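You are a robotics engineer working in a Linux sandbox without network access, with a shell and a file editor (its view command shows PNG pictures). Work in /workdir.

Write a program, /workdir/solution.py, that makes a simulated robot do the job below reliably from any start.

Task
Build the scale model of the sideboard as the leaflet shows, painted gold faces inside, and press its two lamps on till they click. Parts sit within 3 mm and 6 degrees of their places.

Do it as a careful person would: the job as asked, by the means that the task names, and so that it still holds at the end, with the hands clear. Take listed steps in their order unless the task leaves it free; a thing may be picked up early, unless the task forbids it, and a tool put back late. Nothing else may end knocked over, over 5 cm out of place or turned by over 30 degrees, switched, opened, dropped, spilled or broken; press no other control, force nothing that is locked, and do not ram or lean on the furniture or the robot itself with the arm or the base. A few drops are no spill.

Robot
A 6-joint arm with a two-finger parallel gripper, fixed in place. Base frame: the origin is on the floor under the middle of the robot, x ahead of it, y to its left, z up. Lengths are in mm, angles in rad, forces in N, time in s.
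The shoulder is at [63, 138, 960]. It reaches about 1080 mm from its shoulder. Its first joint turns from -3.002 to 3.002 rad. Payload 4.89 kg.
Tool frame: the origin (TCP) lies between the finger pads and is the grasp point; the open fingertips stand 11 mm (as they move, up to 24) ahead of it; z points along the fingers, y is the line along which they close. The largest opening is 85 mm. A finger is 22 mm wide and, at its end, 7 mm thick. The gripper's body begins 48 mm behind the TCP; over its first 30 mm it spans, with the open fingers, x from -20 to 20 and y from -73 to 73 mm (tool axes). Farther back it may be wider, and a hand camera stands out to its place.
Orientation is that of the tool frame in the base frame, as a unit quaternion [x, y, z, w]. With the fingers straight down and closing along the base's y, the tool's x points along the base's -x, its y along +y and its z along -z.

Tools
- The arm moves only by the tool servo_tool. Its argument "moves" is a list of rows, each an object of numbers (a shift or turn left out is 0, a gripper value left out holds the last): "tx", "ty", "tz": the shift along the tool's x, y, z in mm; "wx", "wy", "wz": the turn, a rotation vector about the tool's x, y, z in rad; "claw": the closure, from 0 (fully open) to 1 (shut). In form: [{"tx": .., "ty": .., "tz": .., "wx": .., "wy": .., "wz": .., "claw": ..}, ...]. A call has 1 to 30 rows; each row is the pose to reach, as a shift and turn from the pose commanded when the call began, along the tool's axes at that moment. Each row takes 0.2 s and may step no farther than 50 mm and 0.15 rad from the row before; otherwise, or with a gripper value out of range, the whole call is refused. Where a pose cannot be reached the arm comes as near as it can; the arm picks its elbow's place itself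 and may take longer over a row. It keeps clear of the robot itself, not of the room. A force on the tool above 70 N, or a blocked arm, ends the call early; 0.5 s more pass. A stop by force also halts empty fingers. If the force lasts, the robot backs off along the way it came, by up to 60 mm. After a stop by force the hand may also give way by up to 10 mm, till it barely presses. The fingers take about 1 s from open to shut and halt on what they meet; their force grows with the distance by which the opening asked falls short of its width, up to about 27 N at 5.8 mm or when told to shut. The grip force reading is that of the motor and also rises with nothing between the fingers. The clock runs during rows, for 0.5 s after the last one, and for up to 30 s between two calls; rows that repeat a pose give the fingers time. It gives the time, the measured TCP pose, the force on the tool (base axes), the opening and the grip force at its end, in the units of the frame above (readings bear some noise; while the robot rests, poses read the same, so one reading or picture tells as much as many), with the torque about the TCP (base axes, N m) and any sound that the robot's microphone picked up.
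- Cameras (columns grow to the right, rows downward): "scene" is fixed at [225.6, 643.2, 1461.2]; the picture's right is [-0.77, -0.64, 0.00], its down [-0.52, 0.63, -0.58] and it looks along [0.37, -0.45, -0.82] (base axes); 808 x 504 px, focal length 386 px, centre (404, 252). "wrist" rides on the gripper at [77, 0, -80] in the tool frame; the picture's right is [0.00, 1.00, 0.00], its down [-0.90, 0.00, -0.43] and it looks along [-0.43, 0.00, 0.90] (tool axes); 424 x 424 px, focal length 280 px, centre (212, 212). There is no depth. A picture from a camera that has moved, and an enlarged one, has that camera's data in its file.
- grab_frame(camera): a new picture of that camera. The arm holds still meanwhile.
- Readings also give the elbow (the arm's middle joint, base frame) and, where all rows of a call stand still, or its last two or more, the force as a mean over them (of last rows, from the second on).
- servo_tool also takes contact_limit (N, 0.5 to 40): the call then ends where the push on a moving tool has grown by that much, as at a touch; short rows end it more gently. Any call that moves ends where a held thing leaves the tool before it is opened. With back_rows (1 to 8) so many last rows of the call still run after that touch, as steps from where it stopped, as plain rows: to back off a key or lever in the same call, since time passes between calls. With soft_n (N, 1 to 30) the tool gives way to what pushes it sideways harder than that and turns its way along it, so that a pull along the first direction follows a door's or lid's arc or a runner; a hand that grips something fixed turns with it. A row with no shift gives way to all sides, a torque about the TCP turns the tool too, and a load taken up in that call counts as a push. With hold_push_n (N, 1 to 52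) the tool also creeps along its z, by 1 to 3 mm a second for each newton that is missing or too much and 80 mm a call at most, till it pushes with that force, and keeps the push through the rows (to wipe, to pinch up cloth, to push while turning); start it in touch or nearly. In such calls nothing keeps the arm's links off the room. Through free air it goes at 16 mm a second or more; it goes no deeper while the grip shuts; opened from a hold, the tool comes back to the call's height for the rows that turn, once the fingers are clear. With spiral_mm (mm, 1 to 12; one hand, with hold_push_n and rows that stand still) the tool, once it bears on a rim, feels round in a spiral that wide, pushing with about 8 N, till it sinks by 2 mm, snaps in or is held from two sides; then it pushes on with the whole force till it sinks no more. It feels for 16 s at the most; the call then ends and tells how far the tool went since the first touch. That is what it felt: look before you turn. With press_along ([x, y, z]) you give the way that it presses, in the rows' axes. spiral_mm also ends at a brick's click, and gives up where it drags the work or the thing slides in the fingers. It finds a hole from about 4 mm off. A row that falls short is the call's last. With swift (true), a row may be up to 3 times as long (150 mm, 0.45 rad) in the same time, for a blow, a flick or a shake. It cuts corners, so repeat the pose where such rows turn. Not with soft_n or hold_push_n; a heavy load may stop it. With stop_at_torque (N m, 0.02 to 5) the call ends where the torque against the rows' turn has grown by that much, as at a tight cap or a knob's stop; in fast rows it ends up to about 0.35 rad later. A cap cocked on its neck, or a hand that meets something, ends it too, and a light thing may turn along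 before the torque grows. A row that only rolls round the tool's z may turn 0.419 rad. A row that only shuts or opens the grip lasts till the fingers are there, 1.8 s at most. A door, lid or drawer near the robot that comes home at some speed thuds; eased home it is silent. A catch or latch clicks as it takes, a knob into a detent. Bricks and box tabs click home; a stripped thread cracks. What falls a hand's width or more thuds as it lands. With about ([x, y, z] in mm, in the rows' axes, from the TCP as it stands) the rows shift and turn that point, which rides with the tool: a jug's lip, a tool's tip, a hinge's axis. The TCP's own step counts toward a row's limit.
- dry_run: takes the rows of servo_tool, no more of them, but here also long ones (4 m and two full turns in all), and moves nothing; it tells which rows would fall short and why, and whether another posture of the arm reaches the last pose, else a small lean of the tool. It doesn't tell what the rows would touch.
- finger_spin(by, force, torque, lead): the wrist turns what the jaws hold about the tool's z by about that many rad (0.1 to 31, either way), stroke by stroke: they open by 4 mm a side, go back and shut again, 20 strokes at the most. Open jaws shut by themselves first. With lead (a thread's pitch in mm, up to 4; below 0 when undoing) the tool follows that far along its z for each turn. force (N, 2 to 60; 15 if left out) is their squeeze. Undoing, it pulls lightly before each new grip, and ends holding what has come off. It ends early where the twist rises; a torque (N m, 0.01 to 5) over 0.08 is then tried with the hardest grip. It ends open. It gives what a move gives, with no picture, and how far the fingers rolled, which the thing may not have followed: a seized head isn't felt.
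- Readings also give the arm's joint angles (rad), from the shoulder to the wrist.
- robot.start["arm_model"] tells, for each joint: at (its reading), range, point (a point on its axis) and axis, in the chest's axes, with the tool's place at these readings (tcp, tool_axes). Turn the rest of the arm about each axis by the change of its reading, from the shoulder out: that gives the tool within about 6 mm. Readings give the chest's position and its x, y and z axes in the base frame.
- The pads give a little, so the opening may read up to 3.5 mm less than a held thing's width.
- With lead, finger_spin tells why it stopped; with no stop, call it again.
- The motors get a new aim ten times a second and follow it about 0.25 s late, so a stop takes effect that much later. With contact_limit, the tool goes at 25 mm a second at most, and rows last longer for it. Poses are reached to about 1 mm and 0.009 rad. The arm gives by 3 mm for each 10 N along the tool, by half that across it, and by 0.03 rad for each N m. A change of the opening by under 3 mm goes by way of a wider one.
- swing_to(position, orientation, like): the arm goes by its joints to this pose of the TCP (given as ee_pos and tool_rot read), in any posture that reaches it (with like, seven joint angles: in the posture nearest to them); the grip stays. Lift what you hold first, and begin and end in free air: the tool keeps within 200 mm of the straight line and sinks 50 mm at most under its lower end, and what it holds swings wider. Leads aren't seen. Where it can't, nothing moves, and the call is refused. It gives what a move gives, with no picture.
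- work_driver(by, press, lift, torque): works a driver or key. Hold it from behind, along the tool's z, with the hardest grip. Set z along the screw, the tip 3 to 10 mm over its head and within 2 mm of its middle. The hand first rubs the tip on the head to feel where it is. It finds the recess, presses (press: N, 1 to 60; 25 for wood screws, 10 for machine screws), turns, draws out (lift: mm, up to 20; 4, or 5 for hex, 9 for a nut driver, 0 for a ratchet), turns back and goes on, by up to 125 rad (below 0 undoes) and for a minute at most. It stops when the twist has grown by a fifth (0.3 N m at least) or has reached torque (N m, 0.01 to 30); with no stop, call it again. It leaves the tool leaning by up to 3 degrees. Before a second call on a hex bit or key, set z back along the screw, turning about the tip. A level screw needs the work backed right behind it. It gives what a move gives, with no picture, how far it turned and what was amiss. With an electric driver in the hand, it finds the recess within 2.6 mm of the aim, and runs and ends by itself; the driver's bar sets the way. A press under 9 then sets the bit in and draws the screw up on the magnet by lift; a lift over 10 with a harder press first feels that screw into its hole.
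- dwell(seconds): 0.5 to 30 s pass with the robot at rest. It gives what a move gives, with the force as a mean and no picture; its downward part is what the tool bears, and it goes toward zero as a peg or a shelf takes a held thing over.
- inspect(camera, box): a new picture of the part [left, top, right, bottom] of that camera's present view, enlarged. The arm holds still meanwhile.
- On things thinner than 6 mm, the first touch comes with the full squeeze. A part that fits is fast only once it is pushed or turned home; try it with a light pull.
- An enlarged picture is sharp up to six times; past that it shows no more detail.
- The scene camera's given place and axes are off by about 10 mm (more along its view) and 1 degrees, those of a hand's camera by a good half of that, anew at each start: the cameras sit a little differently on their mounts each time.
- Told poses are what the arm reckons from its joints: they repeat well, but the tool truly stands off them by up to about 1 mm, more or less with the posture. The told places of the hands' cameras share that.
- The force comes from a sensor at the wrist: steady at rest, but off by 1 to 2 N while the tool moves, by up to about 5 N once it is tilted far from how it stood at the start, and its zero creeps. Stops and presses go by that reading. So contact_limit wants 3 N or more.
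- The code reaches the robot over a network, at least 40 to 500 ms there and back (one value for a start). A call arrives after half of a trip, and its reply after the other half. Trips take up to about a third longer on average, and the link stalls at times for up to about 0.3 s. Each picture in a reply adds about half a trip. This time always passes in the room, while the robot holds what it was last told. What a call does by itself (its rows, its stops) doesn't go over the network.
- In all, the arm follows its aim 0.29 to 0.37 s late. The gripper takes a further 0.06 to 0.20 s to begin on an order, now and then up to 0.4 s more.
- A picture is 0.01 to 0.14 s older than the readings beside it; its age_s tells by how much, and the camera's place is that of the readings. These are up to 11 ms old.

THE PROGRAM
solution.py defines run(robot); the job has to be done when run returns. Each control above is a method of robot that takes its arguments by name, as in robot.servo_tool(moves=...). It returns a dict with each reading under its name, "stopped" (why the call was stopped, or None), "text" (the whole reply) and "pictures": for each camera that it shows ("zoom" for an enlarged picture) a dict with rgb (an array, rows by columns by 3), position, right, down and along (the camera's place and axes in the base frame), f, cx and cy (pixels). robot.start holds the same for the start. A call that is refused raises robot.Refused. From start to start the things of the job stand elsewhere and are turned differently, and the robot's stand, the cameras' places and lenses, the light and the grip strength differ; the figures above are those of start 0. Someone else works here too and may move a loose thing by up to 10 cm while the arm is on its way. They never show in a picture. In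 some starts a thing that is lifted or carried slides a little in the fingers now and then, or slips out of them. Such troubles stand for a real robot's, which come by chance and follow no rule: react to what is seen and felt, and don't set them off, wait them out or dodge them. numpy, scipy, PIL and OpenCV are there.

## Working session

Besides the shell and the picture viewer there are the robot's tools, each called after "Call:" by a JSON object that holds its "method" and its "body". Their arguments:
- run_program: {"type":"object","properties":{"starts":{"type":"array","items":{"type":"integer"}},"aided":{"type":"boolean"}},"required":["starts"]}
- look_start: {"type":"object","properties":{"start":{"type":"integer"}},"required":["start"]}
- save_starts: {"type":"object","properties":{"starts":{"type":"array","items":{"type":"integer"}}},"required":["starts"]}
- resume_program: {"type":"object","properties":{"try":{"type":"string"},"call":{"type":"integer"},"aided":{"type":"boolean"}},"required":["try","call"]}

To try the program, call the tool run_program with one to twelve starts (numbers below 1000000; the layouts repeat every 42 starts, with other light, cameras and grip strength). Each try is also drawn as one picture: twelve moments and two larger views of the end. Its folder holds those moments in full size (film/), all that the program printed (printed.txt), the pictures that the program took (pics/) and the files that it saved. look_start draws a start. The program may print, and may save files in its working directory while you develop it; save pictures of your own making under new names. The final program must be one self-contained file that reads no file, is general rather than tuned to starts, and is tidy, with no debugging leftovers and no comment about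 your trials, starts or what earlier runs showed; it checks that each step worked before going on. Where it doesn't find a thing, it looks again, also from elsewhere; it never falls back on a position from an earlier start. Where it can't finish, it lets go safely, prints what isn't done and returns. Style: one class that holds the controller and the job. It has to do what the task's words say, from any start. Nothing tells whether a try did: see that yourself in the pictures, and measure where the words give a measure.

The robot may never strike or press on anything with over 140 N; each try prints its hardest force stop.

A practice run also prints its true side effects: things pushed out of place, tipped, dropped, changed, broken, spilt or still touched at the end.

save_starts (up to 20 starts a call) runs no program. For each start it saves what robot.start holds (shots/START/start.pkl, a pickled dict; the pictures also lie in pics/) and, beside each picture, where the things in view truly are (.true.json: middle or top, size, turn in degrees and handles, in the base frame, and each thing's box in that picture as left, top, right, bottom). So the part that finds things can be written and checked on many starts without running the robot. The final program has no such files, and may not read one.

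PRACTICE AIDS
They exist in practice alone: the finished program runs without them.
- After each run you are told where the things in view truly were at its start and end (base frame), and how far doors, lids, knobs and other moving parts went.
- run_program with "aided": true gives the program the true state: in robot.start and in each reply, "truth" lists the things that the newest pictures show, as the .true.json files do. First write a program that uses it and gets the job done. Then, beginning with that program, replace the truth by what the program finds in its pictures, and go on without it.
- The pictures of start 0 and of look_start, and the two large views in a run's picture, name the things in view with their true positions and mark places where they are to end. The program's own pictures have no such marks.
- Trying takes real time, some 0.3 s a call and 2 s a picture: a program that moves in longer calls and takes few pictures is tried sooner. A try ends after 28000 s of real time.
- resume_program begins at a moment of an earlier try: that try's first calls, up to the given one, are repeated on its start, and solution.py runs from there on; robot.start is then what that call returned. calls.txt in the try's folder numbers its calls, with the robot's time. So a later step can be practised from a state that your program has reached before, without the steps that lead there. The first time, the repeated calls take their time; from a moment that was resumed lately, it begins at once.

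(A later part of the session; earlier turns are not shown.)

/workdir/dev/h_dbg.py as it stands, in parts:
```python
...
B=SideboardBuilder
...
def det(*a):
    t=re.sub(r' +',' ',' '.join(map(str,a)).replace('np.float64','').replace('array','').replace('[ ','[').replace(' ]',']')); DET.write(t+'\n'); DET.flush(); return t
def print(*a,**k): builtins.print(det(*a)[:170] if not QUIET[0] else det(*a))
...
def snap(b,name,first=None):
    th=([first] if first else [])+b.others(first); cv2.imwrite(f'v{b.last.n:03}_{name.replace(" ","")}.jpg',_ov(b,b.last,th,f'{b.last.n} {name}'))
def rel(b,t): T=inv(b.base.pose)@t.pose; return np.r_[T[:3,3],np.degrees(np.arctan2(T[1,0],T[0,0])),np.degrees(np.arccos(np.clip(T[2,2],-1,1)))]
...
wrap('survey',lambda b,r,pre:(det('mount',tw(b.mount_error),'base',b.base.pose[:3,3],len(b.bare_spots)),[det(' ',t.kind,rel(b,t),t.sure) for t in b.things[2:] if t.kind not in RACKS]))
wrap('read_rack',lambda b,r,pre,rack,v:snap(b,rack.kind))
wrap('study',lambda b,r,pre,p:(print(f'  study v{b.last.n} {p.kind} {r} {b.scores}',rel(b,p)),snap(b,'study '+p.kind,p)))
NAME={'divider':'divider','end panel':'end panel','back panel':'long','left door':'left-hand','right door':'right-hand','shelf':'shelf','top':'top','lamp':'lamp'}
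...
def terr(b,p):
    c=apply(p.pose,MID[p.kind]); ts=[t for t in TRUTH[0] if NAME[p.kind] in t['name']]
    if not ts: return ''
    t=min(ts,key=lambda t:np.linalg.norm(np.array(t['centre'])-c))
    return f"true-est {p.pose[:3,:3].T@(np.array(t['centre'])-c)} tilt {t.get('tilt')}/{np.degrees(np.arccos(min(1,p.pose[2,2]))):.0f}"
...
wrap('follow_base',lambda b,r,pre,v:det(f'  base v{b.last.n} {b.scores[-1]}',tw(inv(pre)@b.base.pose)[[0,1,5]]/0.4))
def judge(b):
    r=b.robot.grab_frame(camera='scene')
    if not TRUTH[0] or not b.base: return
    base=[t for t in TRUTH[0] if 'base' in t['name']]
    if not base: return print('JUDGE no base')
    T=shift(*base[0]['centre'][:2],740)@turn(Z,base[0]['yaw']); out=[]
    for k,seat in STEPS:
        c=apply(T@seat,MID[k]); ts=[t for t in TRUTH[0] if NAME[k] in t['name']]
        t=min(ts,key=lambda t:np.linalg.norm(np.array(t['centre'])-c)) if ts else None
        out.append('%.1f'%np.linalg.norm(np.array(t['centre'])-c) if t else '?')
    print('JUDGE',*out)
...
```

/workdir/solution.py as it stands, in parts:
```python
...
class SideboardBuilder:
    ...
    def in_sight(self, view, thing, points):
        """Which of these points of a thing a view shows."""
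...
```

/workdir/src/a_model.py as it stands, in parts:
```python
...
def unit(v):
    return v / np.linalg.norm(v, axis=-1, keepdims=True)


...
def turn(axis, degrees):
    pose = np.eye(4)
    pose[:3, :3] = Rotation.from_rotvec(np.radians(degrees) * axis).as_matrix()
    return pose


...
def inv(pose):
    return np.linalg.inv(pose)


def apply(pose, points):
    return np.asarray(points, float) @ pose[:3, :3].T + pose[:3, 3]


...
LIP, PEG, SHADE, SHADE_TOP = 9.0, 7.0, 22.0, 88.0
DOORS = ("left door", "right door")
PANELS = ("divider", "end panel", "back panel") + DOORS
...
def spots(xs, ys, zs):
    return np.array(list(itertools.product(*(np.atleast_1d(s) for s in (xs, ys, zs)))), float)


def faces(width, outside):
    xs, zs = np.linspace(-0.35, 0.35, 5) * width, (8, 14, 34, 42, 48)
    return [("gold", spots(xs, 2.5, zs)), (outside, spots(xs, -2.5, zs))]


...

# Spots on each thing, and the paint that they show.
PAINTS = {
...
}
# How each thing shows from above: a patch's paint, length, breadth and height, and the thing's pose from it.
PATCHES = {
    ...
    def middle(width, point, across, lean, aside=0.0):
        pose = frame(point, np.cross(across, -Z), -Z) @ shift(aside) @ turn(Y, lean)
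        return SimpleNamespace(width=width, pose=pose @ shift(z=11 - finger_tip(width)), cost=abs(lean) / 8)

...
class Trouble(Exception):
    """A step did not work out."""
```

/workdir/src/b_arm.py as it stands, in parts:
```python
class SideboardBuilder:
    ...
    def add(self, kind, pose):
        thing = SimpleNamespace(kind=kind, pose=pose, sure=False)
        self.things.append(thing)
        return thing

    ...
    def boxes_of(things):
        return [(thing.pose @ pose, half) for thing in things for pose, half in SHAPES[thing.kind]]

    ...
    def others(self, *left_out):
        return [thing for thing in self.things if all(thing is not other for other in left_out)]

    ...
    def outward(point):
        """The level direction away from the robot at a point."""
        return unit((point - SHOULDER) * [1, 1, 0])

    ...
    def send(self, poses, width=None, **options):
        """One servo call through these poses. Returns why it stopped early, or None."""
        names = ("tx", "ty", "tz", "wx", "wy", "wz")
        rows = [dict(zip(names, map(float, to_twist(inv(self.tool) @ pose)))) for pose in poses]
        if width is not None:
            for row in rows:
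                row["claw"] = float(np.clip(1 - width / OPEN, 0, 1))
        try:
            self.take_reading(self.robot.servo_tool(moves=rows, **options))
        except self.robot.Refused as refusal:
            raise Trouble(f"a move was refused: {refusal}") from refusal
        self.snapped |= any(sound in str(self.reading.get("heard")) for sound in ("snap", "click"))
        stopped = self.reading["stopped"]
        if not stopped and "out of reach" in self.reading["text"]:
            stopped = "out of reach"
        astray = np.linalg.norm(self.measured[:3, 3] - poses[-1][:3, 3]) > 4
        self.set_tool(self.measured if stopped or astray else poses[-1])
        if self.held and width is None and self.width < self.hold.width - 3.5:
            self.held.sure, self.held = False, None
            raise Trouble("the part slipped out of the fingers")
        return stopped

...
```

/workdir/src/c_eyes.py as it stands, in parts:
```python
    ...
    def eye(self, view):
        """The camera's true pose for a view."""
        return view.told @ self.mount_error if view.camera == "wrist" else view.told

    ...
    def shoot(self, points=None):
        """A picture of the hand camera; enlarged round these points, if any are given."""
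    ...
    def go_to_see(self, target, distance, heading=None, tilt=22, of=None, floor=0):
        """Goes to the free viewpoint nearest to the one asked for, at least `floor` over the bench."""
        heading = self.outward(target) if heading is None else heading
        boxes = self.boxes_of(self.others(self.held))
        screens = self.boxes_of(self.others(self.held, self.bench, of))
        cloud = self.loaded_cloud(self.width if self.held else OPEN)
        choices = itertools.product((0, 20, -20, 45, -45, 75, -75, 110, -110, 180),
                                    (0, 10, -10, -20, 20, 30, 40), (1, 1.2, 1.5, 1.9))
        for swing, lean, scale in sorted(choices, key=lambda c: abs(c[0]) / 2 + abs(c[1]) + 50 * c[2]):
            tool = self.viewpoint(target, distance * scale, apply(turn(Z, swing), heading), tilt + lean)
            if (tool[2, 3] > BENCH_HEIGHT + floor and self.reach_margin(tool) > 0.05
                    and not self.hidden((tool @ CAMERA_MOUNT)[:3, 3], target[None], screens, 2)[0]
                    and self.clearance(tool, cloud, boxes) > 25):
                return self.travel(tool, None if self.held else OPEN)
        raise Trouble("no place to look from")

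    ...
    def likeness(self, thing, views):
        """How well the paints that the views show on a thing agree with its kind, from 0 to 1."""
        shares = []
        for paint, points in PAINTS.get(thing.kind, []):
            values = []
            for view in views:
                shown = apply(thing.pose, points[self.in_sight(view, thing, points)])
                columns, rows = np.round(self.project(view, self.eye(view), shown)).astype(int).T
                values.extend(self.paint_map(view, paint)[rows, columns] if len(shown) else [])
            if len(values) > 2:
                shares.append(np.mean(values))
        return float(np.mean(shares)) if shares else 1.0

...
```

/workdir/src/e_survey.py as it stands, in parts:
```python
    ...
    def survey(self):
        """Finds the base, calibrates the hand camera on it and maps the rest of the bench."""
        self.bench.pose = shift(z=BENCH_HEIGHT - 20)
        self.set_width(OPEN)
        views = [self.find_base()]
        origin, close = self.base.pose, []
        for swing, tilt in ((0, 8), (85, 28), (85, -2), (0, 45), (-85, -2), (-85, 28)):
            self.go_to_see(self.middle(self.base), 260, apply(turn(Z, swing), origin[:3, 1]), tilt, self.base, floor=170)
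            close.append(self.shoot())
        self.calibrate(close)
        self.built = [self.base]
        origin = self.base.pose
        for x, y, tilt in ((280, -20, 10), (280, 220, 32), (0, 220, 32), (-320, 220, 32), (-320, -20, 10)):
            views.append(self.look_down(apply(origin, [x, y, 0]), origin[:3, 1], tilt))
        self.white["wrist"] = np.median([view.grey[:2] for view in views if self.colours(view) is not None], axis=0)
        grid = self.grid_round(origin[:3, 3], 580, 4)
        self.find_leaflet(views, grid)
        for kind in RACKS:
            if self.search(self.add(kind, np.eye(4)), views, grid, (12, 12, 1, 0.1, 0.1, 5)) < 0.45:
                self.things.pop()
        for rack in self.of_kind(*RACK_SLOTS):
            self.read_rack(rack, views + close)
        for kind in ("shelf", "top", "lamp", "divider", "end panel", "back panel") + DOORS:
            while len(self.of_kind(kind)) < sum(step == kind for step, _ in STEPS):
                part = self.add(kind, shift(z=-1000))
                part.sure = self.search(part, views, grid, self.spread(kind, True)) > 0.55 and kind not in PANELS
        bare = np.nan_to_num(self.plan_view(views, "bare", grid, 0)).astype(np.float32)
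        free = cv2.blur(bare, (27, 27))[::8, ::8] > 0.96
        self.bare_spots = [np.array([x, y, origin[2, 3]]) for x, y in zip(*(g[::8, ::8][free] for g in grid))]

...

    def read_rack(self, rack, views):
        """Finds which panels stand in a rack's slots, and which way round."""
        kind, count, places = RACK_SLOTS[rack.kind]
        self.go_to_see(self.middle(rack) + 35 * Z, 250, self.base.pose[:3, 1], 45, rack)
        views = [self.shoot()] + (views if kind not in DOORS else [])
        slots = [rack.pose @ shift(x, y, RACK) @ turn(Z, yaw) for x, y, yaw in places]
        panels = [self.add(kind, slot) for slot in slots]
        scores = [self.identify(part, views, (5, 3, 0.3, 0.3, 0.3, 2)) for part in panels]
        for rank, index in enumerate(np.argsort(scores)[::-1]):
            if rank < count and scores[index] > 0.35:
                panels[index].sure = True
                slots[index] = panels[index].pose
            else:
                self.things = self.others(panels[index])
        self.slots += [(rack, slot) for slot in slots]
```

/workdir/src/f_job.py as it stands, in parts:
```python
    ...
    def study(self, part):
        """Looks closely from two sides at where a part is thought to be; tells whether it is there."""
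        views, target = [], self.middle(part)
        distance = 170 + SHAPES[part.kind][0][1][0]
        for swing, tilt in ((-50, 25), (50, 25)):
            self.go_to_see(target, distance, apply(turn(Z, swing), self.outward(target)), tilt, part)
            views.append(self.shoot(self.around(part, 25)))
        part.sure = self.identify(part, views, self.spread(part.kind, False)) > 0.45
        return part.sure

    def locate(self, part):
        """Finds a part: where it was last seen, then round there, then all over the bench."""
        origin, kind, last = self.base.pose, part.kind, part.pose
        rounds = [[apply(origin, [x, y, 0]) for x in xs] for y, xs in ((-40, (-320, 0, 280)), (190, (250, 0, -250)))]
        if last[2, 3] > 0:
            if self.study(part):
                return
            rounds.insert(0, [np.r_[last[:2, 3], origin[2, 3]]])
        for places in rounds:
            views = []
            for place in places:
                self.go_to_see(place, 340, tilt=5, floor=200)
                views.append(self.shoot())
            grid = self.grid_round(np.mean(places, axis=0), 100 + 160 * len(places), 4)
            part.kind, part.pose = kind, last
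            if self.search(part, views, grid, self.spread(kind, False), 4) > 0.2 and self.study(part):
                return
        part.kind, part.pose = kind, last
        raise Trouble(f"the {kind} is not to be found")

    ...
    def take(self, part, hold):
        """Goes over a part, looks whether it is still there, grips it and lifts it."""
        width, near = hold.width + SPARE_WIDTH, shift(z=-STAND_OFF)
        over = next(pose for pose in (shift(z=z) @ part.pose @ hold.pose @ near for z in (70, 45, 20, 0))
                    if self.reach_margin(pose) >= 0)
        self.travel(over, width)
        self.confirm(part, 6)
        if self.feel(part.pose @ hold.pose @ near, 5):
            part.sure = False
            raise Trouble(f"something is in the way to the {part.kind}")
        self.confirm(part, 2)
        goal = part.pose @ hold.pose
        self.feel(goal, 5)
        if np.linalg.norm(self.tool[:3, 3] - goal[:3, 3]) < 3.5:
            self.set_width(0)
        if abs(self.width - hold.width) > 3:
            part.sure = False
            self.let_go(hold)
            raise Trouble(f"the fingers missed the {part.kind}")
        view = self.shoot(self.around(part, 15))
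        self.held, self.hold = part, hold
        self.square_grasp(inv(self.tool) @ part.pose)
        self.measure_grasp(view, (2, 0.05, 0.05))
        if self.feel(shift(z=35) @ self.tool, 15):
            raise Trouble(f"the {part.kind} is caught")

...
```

View /tmp/m.png

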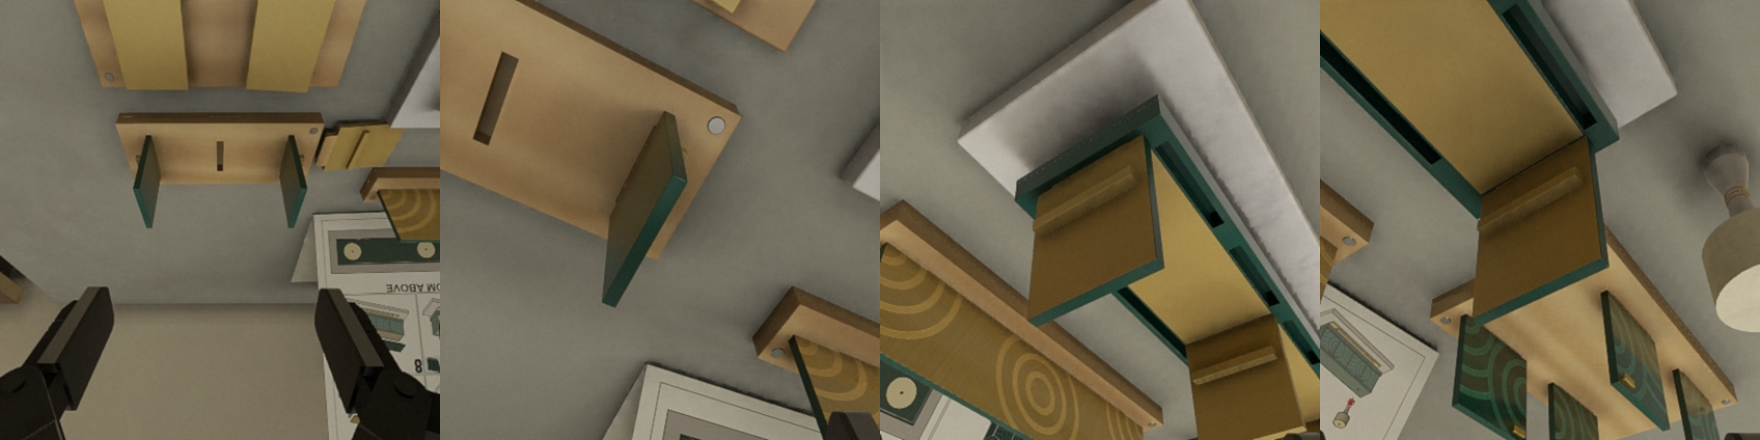

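```bash
cd /workdir && python3 - <<'E'
s=open('src/a_model.py').read()
s=s.replace('''    return [("gold", spots(xs, 2.5, zs)), (outside, spots(xs, -2.5, zs))]''','''    return [("gold", Y, spots(xs, 2.5, zs)), (outside, -Y, spots(xs, -2.5, zs))]''')
a=s.index('# Spots on each thing'); c=s.index('# How each thing shows from above')
s=s[:a]+'''# The paints on each thing: which way each faces, and spots that show it.
PAINTS = {
    "divider": faces(49, "gold") + [("wood", side * Y, spots((-10, -5, 0, 5, 10), side * 2.5, (-4, -6))) for side in (1, -1)],
    "end panel": faces(49, "green"),
    "back panel": faces(256, "green"),
    "left door": faces(63, "green") + [("warm", -Y, spots((18, 20, 21.5, 23, 25), -4.5, 57))],
    "right door": faces(63, "green") + [("warm", -Y, spots((-18, -20, -21.5, -23, -25), -4.5, 57))],
    "shelf": [("gold", Z, spots(np.linspace(-50, 50, 7), (-15, 0, 15), 5))],
    "top": [("sheen", Z, spots(np.linspace(-120, 120, 9), (-20, 20), 5))],
    "lamp": [("cream", Z, spots((-12, 0, 12), (-12, 12), SHADE_TOP))],
}
'''+s[c:]
open('src/a_model.py','w').write(s)

s=open('src/c_eyes.py').read()
s=s.replace('''        for paint, points in PAINTS.get(thing.kind, []):
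            values = []
            for view in views:
                shown = apply(thing.pose, points[self.in_sight(view, thing, points)])
''','''        for paint, normal, points in PAINTS.get(thing.kind, []):
            values = []
            for view in views:
                squarely = unit(apply(inv(thing.pose), self.eye(view)[:3, 3]) - points) @ normal > 0.35
                shown = apply(thing.pose, points[self.in_sight(view, thing, points) & squarely])
''')
s=s.replace('''        screens = self.boxes_of(self.others(self.held, self.bench, of))
''','''        screens = self.boxes_of(self.others(self.held, self.bench, of)) if of else []
''')
open('src/c_eyes.py','w').write(s)

s=open('src/e_survey.py').read()
s=s.replace('''        self.go_to_see(self.middle(rack) + 35 * Z, 250, self.base.pose[:3, 1], 45, rack)
        views = [self.shoot()] + (views if kind not in DOORS else [])
''','''        views = []
        for swing in (-55, 55) if kind == "end panel" else (0,):
            self.go_to_see(self.middle(rack) + 35 * Z, 250, apply(turn(Z, swing), self.base.pose[:3, 1]), 45, rack)
            views.append(self.shoot())
''').replace('def read_rack(self, rack, views):','def read_rack(self, rack):').replace('self.read_rack(rack, views + close)','self.read_rack(rack)')
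open('src/e_survey.py','w').write(s)

s=open('src/b_arm.py').read()
s=s.replace('''            self.held.sure, self.held = False, None
            raise Trouble("the part slipped out of the fingers")
''','''            part, self.held = self.held, None
            part.sure = False
            if np.linalg.norm((part.pose - part.taken_from)[:2, 3]) < 15:
                part.pose = part.taken_from
            raise Trouble(f"the {part.kind} slipped out of the fingers")
''').replace('pose=pose, sure=False)','pose=pose, taken_from=pose, sure=False)')
open('src/b_arm.py','w').write(s)

s=open('src/f_job.py').read()
s=s.replace('''        for swing, tilt in ((-50, 25), (50, 25)):
            self.go_to_see(target, distance, apply(turn(Z, swing), self.outward(target)), tilt, part)
''','''        tilt = 45 if part.kind in PANELS and part.pose[2, 2] > 0.7 else 25
        for swing in (-50, 50):
            self.go_to_see(target, distance, apply(turn(Z, swing), self.base.pose[:3, 1]), tilt, part)
''')
s=s.replace('''        self.held, self.hold = part, hold
        self.square''','''        self.held, self.hold, part.taken_from = part, hold, part.pose
        self.square''')
open('src/f_job.py','w').write(s)

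s=open('dev/h_dbg.py').read()
s=s.replace("lambda b,r,pre,rack,v:snap","lambda b,r,pre,rack:snap")
s=s.replace("def judge(b):","""_send=B.send
def send(b,*a,**k):
    p=b.held
    if p: t0=p.taken_from; z0=b.tool[:3,3].copy(); tz=(t0@inv(b.grasp))[:3,3]
    try: return _send(b,*a,**k)
    except Trouble as e:
        if p: print(f'  LOST #{NC[0]} at',b.tool[:3,3]-tz,'call began',z0-tz)
        raise
B.send=send
_ident=B.identify
def identify(b,thing,views,spread,variants=None):
    res=[]; _l=b.likeness
    def lk(t,v): x=_l(t,v); res.append((b.scores[-1],round(x,2))); return x
    b.likeness=lk; r=_ident(b,thing,views,spread,variants); del b.likeness
    if variants is None: det('   id',thing.kind,*res)
    return r
B.identify=identify
def judge(b):""")
s=s.replace("rel(b,p)),snap(b,'study","rel(b,p),terr(b,p)),snap(b,'study")
open('dev/h_dbg.py','w').write(s)
E
python3 dev/build.py dev/h_dbg.py && python3 -c "import ast;ast.parse(open('solution.py').read())"
```

```text
(no output)
```

Call:
{"method": "run_program", "body": {"starts": [0,1,2,3,4,5], "aided": true}}

```text
start 0: the program ran to its end; ended at 789 s after 364 calls; force stops 0; side effects: none; picture: runs/020_start0/film.png
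truly, at the start (base frame, mm): model end panel middle [861.0, 313.0, 782.0], turned 45.0 degrees; model end panel middle [949.0, 224.0, 782.0], turned -135.0 degrees; model divider middle [813.0, 355.0, 747.0], turned -136.0 degrees; model shelf middle [786.0, 212.0, 757.0], turned 41.0 degrees; model shelf middle [849.0, 148.0, 757.0], turned 45.0 degrees; long model panel middle [732.0, 506.0, 782.0], turned -45.0 degrees; left-hand model door middle [470.0, 625.0, 782.0], turned -45.0 degrees; left-hand model door middle [480.0, 728.0, 782.0], turned -45.0 degrees; right-hand model door middle [399.0, 696.0, 782.0], turned -45.0 degrees; right-hand model door middle [547.0, 660.0, 782.0], turned -45.0 degrees; model top middle [586.0, 254.0, 751.0], turned -45.0 degrees; model lamp middle [390.0, 470.0, 784.0], turned 8.0 degrees; model lamp middle [455.0, 518.0, 784.0], turned 138.0 degrees; model base middle [640.0, 414.0, 766.0], turned -45.0 degrees
truly, at the end (base frame, mm): model end panel middle [553.0, 501.0, 818.0], turned -135.0 degrees; long model panel middle [660.0, 433.0, 818.0], turned -45.0 degrees; left-hand model door middle [551.0, 462.0, 818.0], turned -45.0 degrees; left-hand model door middle [642.0, 371.0, 818.0], turned -45.0 degrees; right-hand model door middle [687.0, 325.0, 818.0], turned -45.0 degrees; right-hand model door middle [597.0, 416.0, 818.0], turned -45.0 degrees; model top middle [639.0, 413.0, 856.0], turned -46.0 degrees; model lamp middle [574.0, 479.0, 904.0], turned 8.0 degrees; model lamp middle [703.0, 348.0, 904.0], turned 137.0 degrees; model base middle [640.0, 414.0, 766.0], turned -45.0 degrees; leaflet middle [804.0, 630.0, 873.0], turned -42.0 degrees
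 study v18 divider True [0.66, 0.48] [190.1 80.1 12.5 -91. 98.9] true-est [-0.6 -1.2 1.3] tilt 98/99
 study v25 divider True [0.69, 0.5] [-307.3 -118.8 12.3 -91.3 98.7] true-est [-0.9 -1.3 0.6] tilt 98/99
The sideboard is built.
JUDGE ? 0.1 245.9 ? ? 0.7 0.8 0.7 0.7 1.3 1.5 2.9 1.3
t 787.5 cpu 55 calls 364 pics 130

start 1: the program ran to its end; ended at 230 s after 110 calls; force stops 0; side effects: none; picture: runs/020_start1/film.png
truly, at the start (base frame, mm): model end panel middle [861.0, 242.0, 782.0], turned 45.0 degrees; model end panel middle [949.0, 154.0, 782.0], turned -135.0 degrees; model divider middle [678.0, 70.0, 747.0], turned 27.0 degrees; model shelf middle [789.0, 138.0, 757.0], turned 45.0 degrees; model shelf middle [858.0, 79.0, 757.0], turned 45.0 degrees; long model panel middle [732.0, 435.0, 782.0], turned -45.0 degrees; left-hand model door middle [470.0, 554.0, 782.0], turned -45.0 degrees; left-hand model door middle [480.0, 657.0, 782.0], turned -45.0 degrees; right-hand model door middle [399.0, 625.0, 782.0], turned -45.0 degrees; right-hand model door middle [547.0, 590.0, 782.0], turned -45.0 degrees; model top middle [548.0, 218.0, 751.0], turned -39.0 degrees; model lamp middle [544.0, 659.0, 784.0], turned -84.0 degrees; model lamp middle [342.0, 587.0, 784.0], turned -67.0 degrees
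truly, at the end (base frame, mm): model end panel middle [797.0, 301.0, 749.0], turned 82.0 degrees; model end panel middle [949.0, 154.0, 782.0], turned -135.0 degrees; model divider middle [640.0, 343.0, 818.0], turned -135.0 degrees; model shelf middle [789.0, 138.0, 757.0], turned 45.0 degrees; model shelf middle [858.0, 79.0, 757.0], turned 45.0 degrees; long model panel middle [732.0, 435.0, 782.0], turned -45.0 degrees; left-hand model door middle [470.0, 554.0, 782.0], turned -45.0 degrees; left-hand model door middle [480.0, 657.0, 782.0], turned -45.0 degrees; right-hand model door middle [399.0, 625.0, 782.0], turned -45.0 degrees; right-hand model door middle [547.0, 590.0, 782.0], turned -45.0 degrees; model top middle [548.0, 218.0, 751.0], turned -39.0 degrees; model lamp middle [544.0, 659.0, 784.0], turned -84.0 degrees; model lamp middle [342.0, 587.0, 784.0], turned -67.0 degrees; model base middle [640.0, 343.0, 766.0], turned -45.0 degrees; leaflet middle [889.0, 554.0, 873.0], turned -38.0 degrees
 study v18 divider True [0.75, 0.54] [195.1 -158.1 9.9 72.2 96.9] true-est [-0.6 1.4 -1.3] tilt 98/97
 LOST #74 at [-78.1 80.3 100.5] call began [0.1 -0.7 35.]
the end panel slipped out of the fingers; trying again
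 study v30 end panel False [0.11, 0.12] [111.7 72.9 108.9 -43.4 9.9] true-est [ 13.7 38.5 -118.9] tilt 79/10
 study v33 end panel True [0.65, 0.39] [161.8 97.3 6.8 126.8 80.7] true-est [0.1 -1.5 2.4] tilt 79/81
no way to grip the end panel; trying again
 study v35 end panel True [0.65, 0.46] [161.9 97.2 5.7 127.4 78.2] true-est [0.3 -1.4 2.6] tilt 79/78
no way to grip the end panel; trying again
 study v37 end panel True [0.65, 0.46] [161.8 97. 6. 127.3 78.5] true-est [0.4 -1.3 2.4] tilt 79/78
no way to grip the end panel; trying again
 study v39 end panel True [0.64, 0.46] [161.8 96.9 5.9 127.4 78.1] true-est [0.5 -1.2 2.3] tilt 79/78
no way to grip the end panel; trying again
Stopped: the end panel could not be put in its place. Not done: end panel, end panel, shelf, shelf, back panel, left door, left door, right door, right door, top, lamp, l
JUDGE 0.0 284.4 108.1 321.8 202.0 108.8 185.9 309.0 252.1 365.4 187.1 431.4 278.7
t 230.2 cpu 29 calls 110 pics 39

start 2: the program ran to its end; ended at 451 s after 236 calls; force stops 0; side effects: none; picture: runs/020_start2/film.png
truly, at the start (base frame, mm): model end panel middle [755.0, 278.0, 782.0], turned 45.0 degrees; model end panel middle [843.0, 189.0, 782.0], turned -135.0 degrees; model divider middle [707.0, 301.0, 758.0], turned 36.0 degrees; model shelf middle [680.0, 181.0, 757.0], turned 45.0 degrees; model shelf middle [743.0, 112.0, 757.0], turned 48.0 degrees; long model panel middle [626.0, 470.0, 782.0], turned -45.0 degrees; left-hand model door middle [363.0, 590.0, 782.0], turned -45.0 degrees; left-hand model door middle [374.0, 692.0, 782.0], turned -45.0 degrees; right-hand model door middle [293.0, 660.0, 782.0], turned -45.0 degrees; right-hand model door middle [441.0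, 625.0, 782.0], turned -45.0 degrees; model top middle [400.0, 296.0, 751.0], turned -47.0 degrees; model lamp middle [349.0, 526.0, 784.0], turned 90.0 degrees; model lamp middle [543.0, 625.0, 784.0], turned -67.0 degrees
truly, at the end (base frame, mm): model end panel middle [447.0, 465.0, 818.0], turned -135.0 degrees; model end panel middle [620.0, 291.0, 818.0], turned 45.0 degrees; model divider middle [533.0, 379.0, 818.0], turned -135.0 degrees; model shelf middle [489.0, 423.0, 820.0], turned 135.0 degrees; model shelf middle [578.0, 339.0, 808.0], turned 135.0 degrees; long model panel middle [626.0, 470.0, 782.0], turned -45.0 degrees; left-hand model door middle [363.0, 590.0, 782.0], turned -45.0 degrees; left-hand model door middle [374.0, 692.0, 782.0], turned -45.0 degrees; right-hand model door middle [293.0, 660.0, 782.0], turned -45.0 degrees; right-hand model door middle [441.0, 625.0, 782.0], turned -45.0 degrees; model top middle [400.0, 296.0, 751.0], turned -47.0 degrees; model lamp middle [349.0, 526.0, 784.0], turned 90.0 degrees; model lamp middle [543.0, 625.0, 784.0], turned -67.0 degrees; model base middle [534.0, 378.0, 766.0], turned -45.0 degrees; leaflet middle [824.0, 560.0, 873.0], turned -45.0 degrees
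 study v18 divider False [0.42, 0.37] [148.1 73.9 13.4 81.3 91.9] true-est [-0.8 6.1 3.] tilt 90/92
 study v21 divider True [0.76, 0.54] [150.8 72.6 18.7 81.5 90.3] true-est [-0.2 -0.1 0.2] tilt 90/90
 LOST #154 at [-160.4 216.4 152.3] call began [-0.4 0.5 35.]
the shelf slipped out of the fingers; trying again
 study v57 shelf False [0.7, 0.33] [58.2 -10.3 158.1 1.6 13.5] true-est [21.7 11.5 -89.8] tilt 14/13
the shelf is not to be found; trying again
 study v66 shelf False [0.33, 0.35] [53.7 -10.2 159.1 2.6 19.5] true-est [35.4 9.8 -86.6] tilt 14/20
the shelf is not to be found; trying again
 study v75 shelf False [0.35, 0.36] [58.6 -10.3 160.4 1.9 13.7] true-est [20.6 5.4 -92.9] tilt 14/14
the shelf is not to be found; trying again
 study v84 shelf False [0.36, 0.34] [54. -9.8 159.2 3. 19.5] true-est [35. 8. -87.] tilt 14/20
the shelf is not to be found; trying again
Stopped: the shelf could not be put in its place. Not done: shelf, back panel, left door, left door, right door, right door, top, lamp, lamp
JUDGE 1.4 0.1 0.9 1.1 13.6 108.8 187.2 310.4 252.1 365.4 188.7 339.4 187.5
t 451.0 cpu 40 calls 236 pics 91

start 3: the program ran to its end; ended at 677 s after 339 calls; force stops 0; side effects: none; picture: runs/020_start3/film.png
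truly, at the start (base frame, mm): model end panel middle [790.0, 242.0, 782.0], turned 45.0 degrees; model end panel middle [879.0, 154.0, 782.0], turned -135.0 degrees; model divider middle [895.0, 305.0, 747.0], turned 29.0 degrees; model shelf middle [712.0, 146.0, 757.0], turned 43.0 degrees; model shelf middle [778.0, 78.0, 757.0], turned 45.0 degrees; long model panel middle [661.0, 435.0, 782.0], turned -45.0 degrees; left-hand model door middle [399.0, 554.0, 782.0], turned -45.0 degrees; left-hand model door middle [409.0, 657.0, 782.0], turned -45.0 degrees; right-hand model door middle [328.0, 625.0, 782.0], turned -45.0 degrees; right-hand model door middle [477.0, 590.0, 782.0], turned -45.0 degrees; model top middle [451.0, 234.0, 751.0], turned -43.0 degrees; model lamp middle [313.0, 446.0, 784.0], turned 40.0 degrees; model lamp middle [523.0, 612.0, 784.0], turned 176.0 degrees; model base middle [569.0, 343.0, 766.0], turned -45.0 degrees
truly, at the end (base frame, mm): model end panel middle [477.0, 425.0, 818.0], turned -134.0 degrees; model end panel middle [654.0, 255.0, 818.0], turned 46.0 degrees; model divider middle [562.0, 336.0, 822.0], turned -133.0 degrees; model shelf middle [535.0, 408.0, 814.0], turned 136.0 degrees; model shelf middle [607.0, 292.0, 824.0], turned -41.0 degrees; long model panel middle [623.0, 394.0, 752.0], turned -45.0 degrees; left-hand model door middle [399.0, 554.0, 782.0], turned -45.0 degrees; left-hand model door middle [409.0, 657.0, 782.0], turned -45.0 degrees; right-hand model door middle [328.0, 625.0, 782.0], turned -45.0 degrees; right-hand model door middle [477.0, 590.0, 782.0], turned -45.0 degrees; model top middle [451.0, 234.0, 751.0], turned -43.0 degrees; model lamp middle [313.0, 446.0,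 784.0], turned 40.0 degrees; model lamp middle [523.0, 612.0, 784.0], turned 176.0 degrees; model base middle [566.0, 340.0, 766.0], turned -44.0 degrees; leaflet middle [835.0, 588.0, 873.0], turned -46.0 degrees
 study v18 divider True [0.73, 0.54] [234.3 208.9 11.3 74. 98.1] true-est [-0.4 -0.4 -1.] tilt 98/98
 study v25 divider True [0.75, 0.54] [-343.4 276.7 11.4 74.4 98.2] true-est [-1. -0.4 -0.4] tilt 98/98
 LOST #165 at [-114.4 172.3 150.6] call began [0.4 0.3 35.]
the shelf slipped out of the fingers; trying again
 study v59 shelf False [0.66, 0.1] [115.6 -0.5 164. -21.6 20.] true-est [139.9 -50.3 -112.9] tilt 170/20
 study v62 shelf True [0.13, 0.73] [184. -82.7 9.4 -68.6 10.1] true-est [0.4 -0.3 1.7] tilt 170/10
 LOST #189 at [ 1.3 23.4 157.] call began [1.1 -0.1 34.7]
the shelf slipped out of the fingers; trying again
 study v67 shelf False [0.83, 0.19] [162.1 -68. 158. -58. 16.] true-est [ 8.9 8.6 -148.4] tilt 1/16
 study v70 shelf True [0.28, 0.79] [191.8 -35.1 15.4 -60.8 2.] true-est [0.2 -0.1 0.5] tilt 1/2
 seated back panel v98 False [0.7, 0.44] [0. -0.1 -8.8 -0.7 -0.2 -0.2] true-est [-1.9 -10.5 -16.9] tilt 1/1 t 578.3
 seated back panel v108 False [0.73, 0.37] [0.1 -0.2 -9.4 -1. -0.3 -0.4] true-est [-3.3 -49.6 -57.1] tilt 105/1 t 618.9
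 study v110 back panel False [0.34, 0.43] [ -2.8 23.2 49.4 -177.1 2.6] true-est [-9.1 -55.8 -60.5] tilt 105/3
 study v113 back panel True [0.71, 0.71] [ 3.8 52.5 18.4 179. 104.4] true-est [0.9 0.4 -0.1] tilt 105/104
no way to grip the back panel; trying again
 study v115 back panel True [0.67, 0.67] [ 3.4 52.6 18.5 179. 104.3] true-est [0.6 0.3 -0.2] tilt 105/104
no way to grip the back panel; trying again
 study v117 back panel True [0.65, 0.65] [ 3.6 52.7 18.8 179. 104.5] true-est [0.8 0.1 -0.2] tilt 105/105
no way to grip the back panel; trying again
Stopped: the back panel could not be put in its place. Not done: back panel, left door, left door, right door, right door, top, lamp, lamp
JUDGE 6.9 0.7 0.6 29.0 7.0 83.5 188.3 310.2 254.9 366.4 188.1 373.6 224.7
t 676.4 cpu 48 calls 339 pics 117

start 4: the program ran to its end; ended at 758 s after 382 calls; force stops 0; side effects: none; picture: runs/020_start4/film.png
truly, at the start (base frame, mm): model end panel middle [826.0, 278.0, 782.0], turned 45.0 degrees; model end panel middle [914.0, 189.0, 782.0], turned -135.0 degrees; model divider middle [750.0, 510.0, 747.0], turned 145.0 degrees; model shelf middle [750.0, 171.0, 757.0], turned 39.0 degrees; model shelf middle [813.0, 113.0, 757.0], turned 45.0 degrees; long model panel middle [697.0, 470.0, 782.0], turned -45.0 degrees; left-hand model door middle [434.0, 590.0, 782.0], turned -45.0 degrees; left-hand model door middle [445.0, 692.0, 782.0], turned -45.0 degrees; right-hand model door middle [363.0, 660.0, 782.0], turned -45.0 degrees; right-hand model door middle [512.0, 625.0, 782.0], turned -45.0 degrees; model top middle [473.0, 326.0, 751.0], turned -42.0 degrees; model lamp middle [305.0, 475.0, 784.0], turned -12.0 degrees; model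 lamp middle [213.0, 614.0, 784.0], turned 118.0 degrees
truly, at the end (base frame, mm): model end panel middle [518.0, 465.0, 818.0], turned -136.0 degrees; left-hand model door middle [516.0, 425.0, 818.0], turned -46.0 degrees; left-hand model door middle [606.0, 334.0, 818.0], turned -46.0 degrees; right-hand model door middle [651.0, 288.0, 818.0], turned -46.0 degrees; right-hand model door middle [561.0, 380.0, 818.0], turned -46.0 degrees; model top middle [604.0, 377.0, 856.0], turned -45.0 degrees; model lamp middle [668.0, 312.0, 904.0], turned 95.0 degrees; model lamp middle [539.0, 443.0, 904.0], turned 99.0 degrees; model base middle [604.0, 377.0, 766.0], turned -46.0 degrees; leaflet middle [847.0, 609.0, 873.0], turned -51.0 degrees
 study v18 divider True [0.63, 0.51] [ 12.8 170.9 8.9 -170.3 97.] true-est [-0.7 1. -0.4] tilt 98/97
 study v27 divider True [0.65, 0.47] [529.2 44.6 10.3 -80.4 97.] true-est [-0.6 -0.2 0.9] tilt 98/97
The sideboard is built.
JUDGE ? 0.7 245.9 ? ? ? 1.7 0.2 0.5 0.5 0.5 2.2 1.4
t 757.2 cpu 55 calls 382 pics 140

start 5: the program ran to its end; ended at 697 s after 391 calls; force stops 0; side effects: none; picture: runs/020_start5/film.png
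truly, at the start (base frame, mm): model end panel middle [755.0, 278.0, 782.0], turned 45.0 degrees; model end panel middle [843.0, 189.0, 782.0], turned -135.0 degrees; model divider middle [839.0, 106.0, 748.0], turned -161.0 degrees; model shelf middle [679.0, 177.0, 757.0], turned 45.0 degrees; model shelf middle [742.0, 113.0, 757.0], turned 45.0 degrees; long model panel middle [626.0, 470.0, 782.0], turned -45.0 degrees; left-hand model door middle [363.0, 590.0, 782.0], turned -45.0 degrees; left-hand model door middle [374.0, 692.0, 782.0], turned -45.0 degrees; right-hand model door middle [293.0, 660.0, 782.0], turned -45.0 degrees; right-hand model door middle [441.0, 625.0, 782.0], turned -45.0 degrees; model top middle [460.0, 254.0, 751.0], turned -40.0 degrees; model lamp middle [352.0, 788.0, 784.0], turned 109.0 degrees; model lamp middle [294.0, 553.0, 784.0], turned 158.0 degrees
truly, at the end (base frame, mm): model end panel middle [447.0, 465.0, 818.0], turned -135.0 degrees; long model panel middle [553.0, 398.0, 818.0], turned -45.0 degrees; left-hand model door middle [446.0, 426.0, 818.0], turned -45.0 degrees; left-hand model door middle [536.0, 335.0, 818.0], turned -45.0 degrees; right-hand model door middle [491.0, 381.0, 818.0], turned -45.0 degrees; model top middle [534.0, 379.0, 856.0], turned -45.0 degrees; model lamp middle [352.0, 788.0, 784.0], turned 109.0 degrees
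 study v18 divider True [0.76, 0.57] [432. 11.3 7.3 -116.5 88.2] true-est [0.2 -0.3 1.2] tilt 88/88
the lamp is no longer where it was; trying again
 study v129 lamp True [0.73, 0.85] [-418.5 161. 1.3 89.7 0.1] true-est [0.1 0.8 -1.4] tilt 0/0
the lamp is no longer where it was; trying again
 study v133 lamp True [0.72, 0.85] [-418.5 160.9 1.2 90. 0.1] true-est [0.2 0.8 -1.3] tilt 0/0
the lamp is no longer where it was; trying again
 study v137 lamp True [0.71, 0.85] [-418.6 161. 1. 90.1 0.] true-est [0.1 0.6 -1.2] tilt 0/0
the lamp is no longer where it was; trying again
 study v141 lamp True [0.72, 0.82] [-418.6 161.2 0.9 89.3 0.1] true-est [-0. 0.7 -1.] tilt 0/0
the lamp is no longer where it was; trying again
Stopped: the lamp could not be put in its place. Not done: lamp
JUDGE no base
t 696.8 cpu 56 calls 391 pics 143
```

```bash
cd /workdir && wc -l src/*.py dev/*.py && ls runs | tail -30
```

```text
   270 src/a_model.py
   249 src/b_arm.py
   176 src/c_eyes.py
   148 src/d_fit.py
   154 src/e_survey.py
   285 src/f_job.py
     5 dev/build.py
    67 dev/ctl.py
    19 dev/e1.py
    20 dev/e2.py
    15 dev/e3.py
    28 dev/e4.py
    29 dev/e5.py
    25 dev/e6.py
    18 dev/e7.py
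    31 dev/h_collect.py
   111 dev/h_dbg.py
     2 dev/h_res.py
    25 dev/m1.py
    41 dev/m2.py
    17 dev/m3.py
    12 dev/m4.py
    64 dev/meas.py
    17 dev/mkres.py
    12 dev/mont.py
    26 dev/off.py
  1282 dev/prog.py
    10 dev/t1.py
    18 dev/t2.py
    26 dev/t3.py
    27 dev/t4.py
    22 dev/t5.py
    18 dev/t6.py
    34 dev/t7.py
    11 dev/t8.py
    14 dev/t9.py
     8 dev/t9b.py
    18 dev/truth.py
    10 dev/viz.py
    11 dev/x1.py
  3375 total
008_start0
009_start0
010_start0
011_start6
012_start0
012_start12
012_start13
012_start16
012_start18
012_start19
012_start2
012_start4
012_start5
012_start9
013_start6
014_start6
015_start6
016_start6
017_start6
018_start6
019_start0
019_start1
019_start2
019_start6
020_start0
020_start1
020_start2
020_start3
020_start4
020_start5
```

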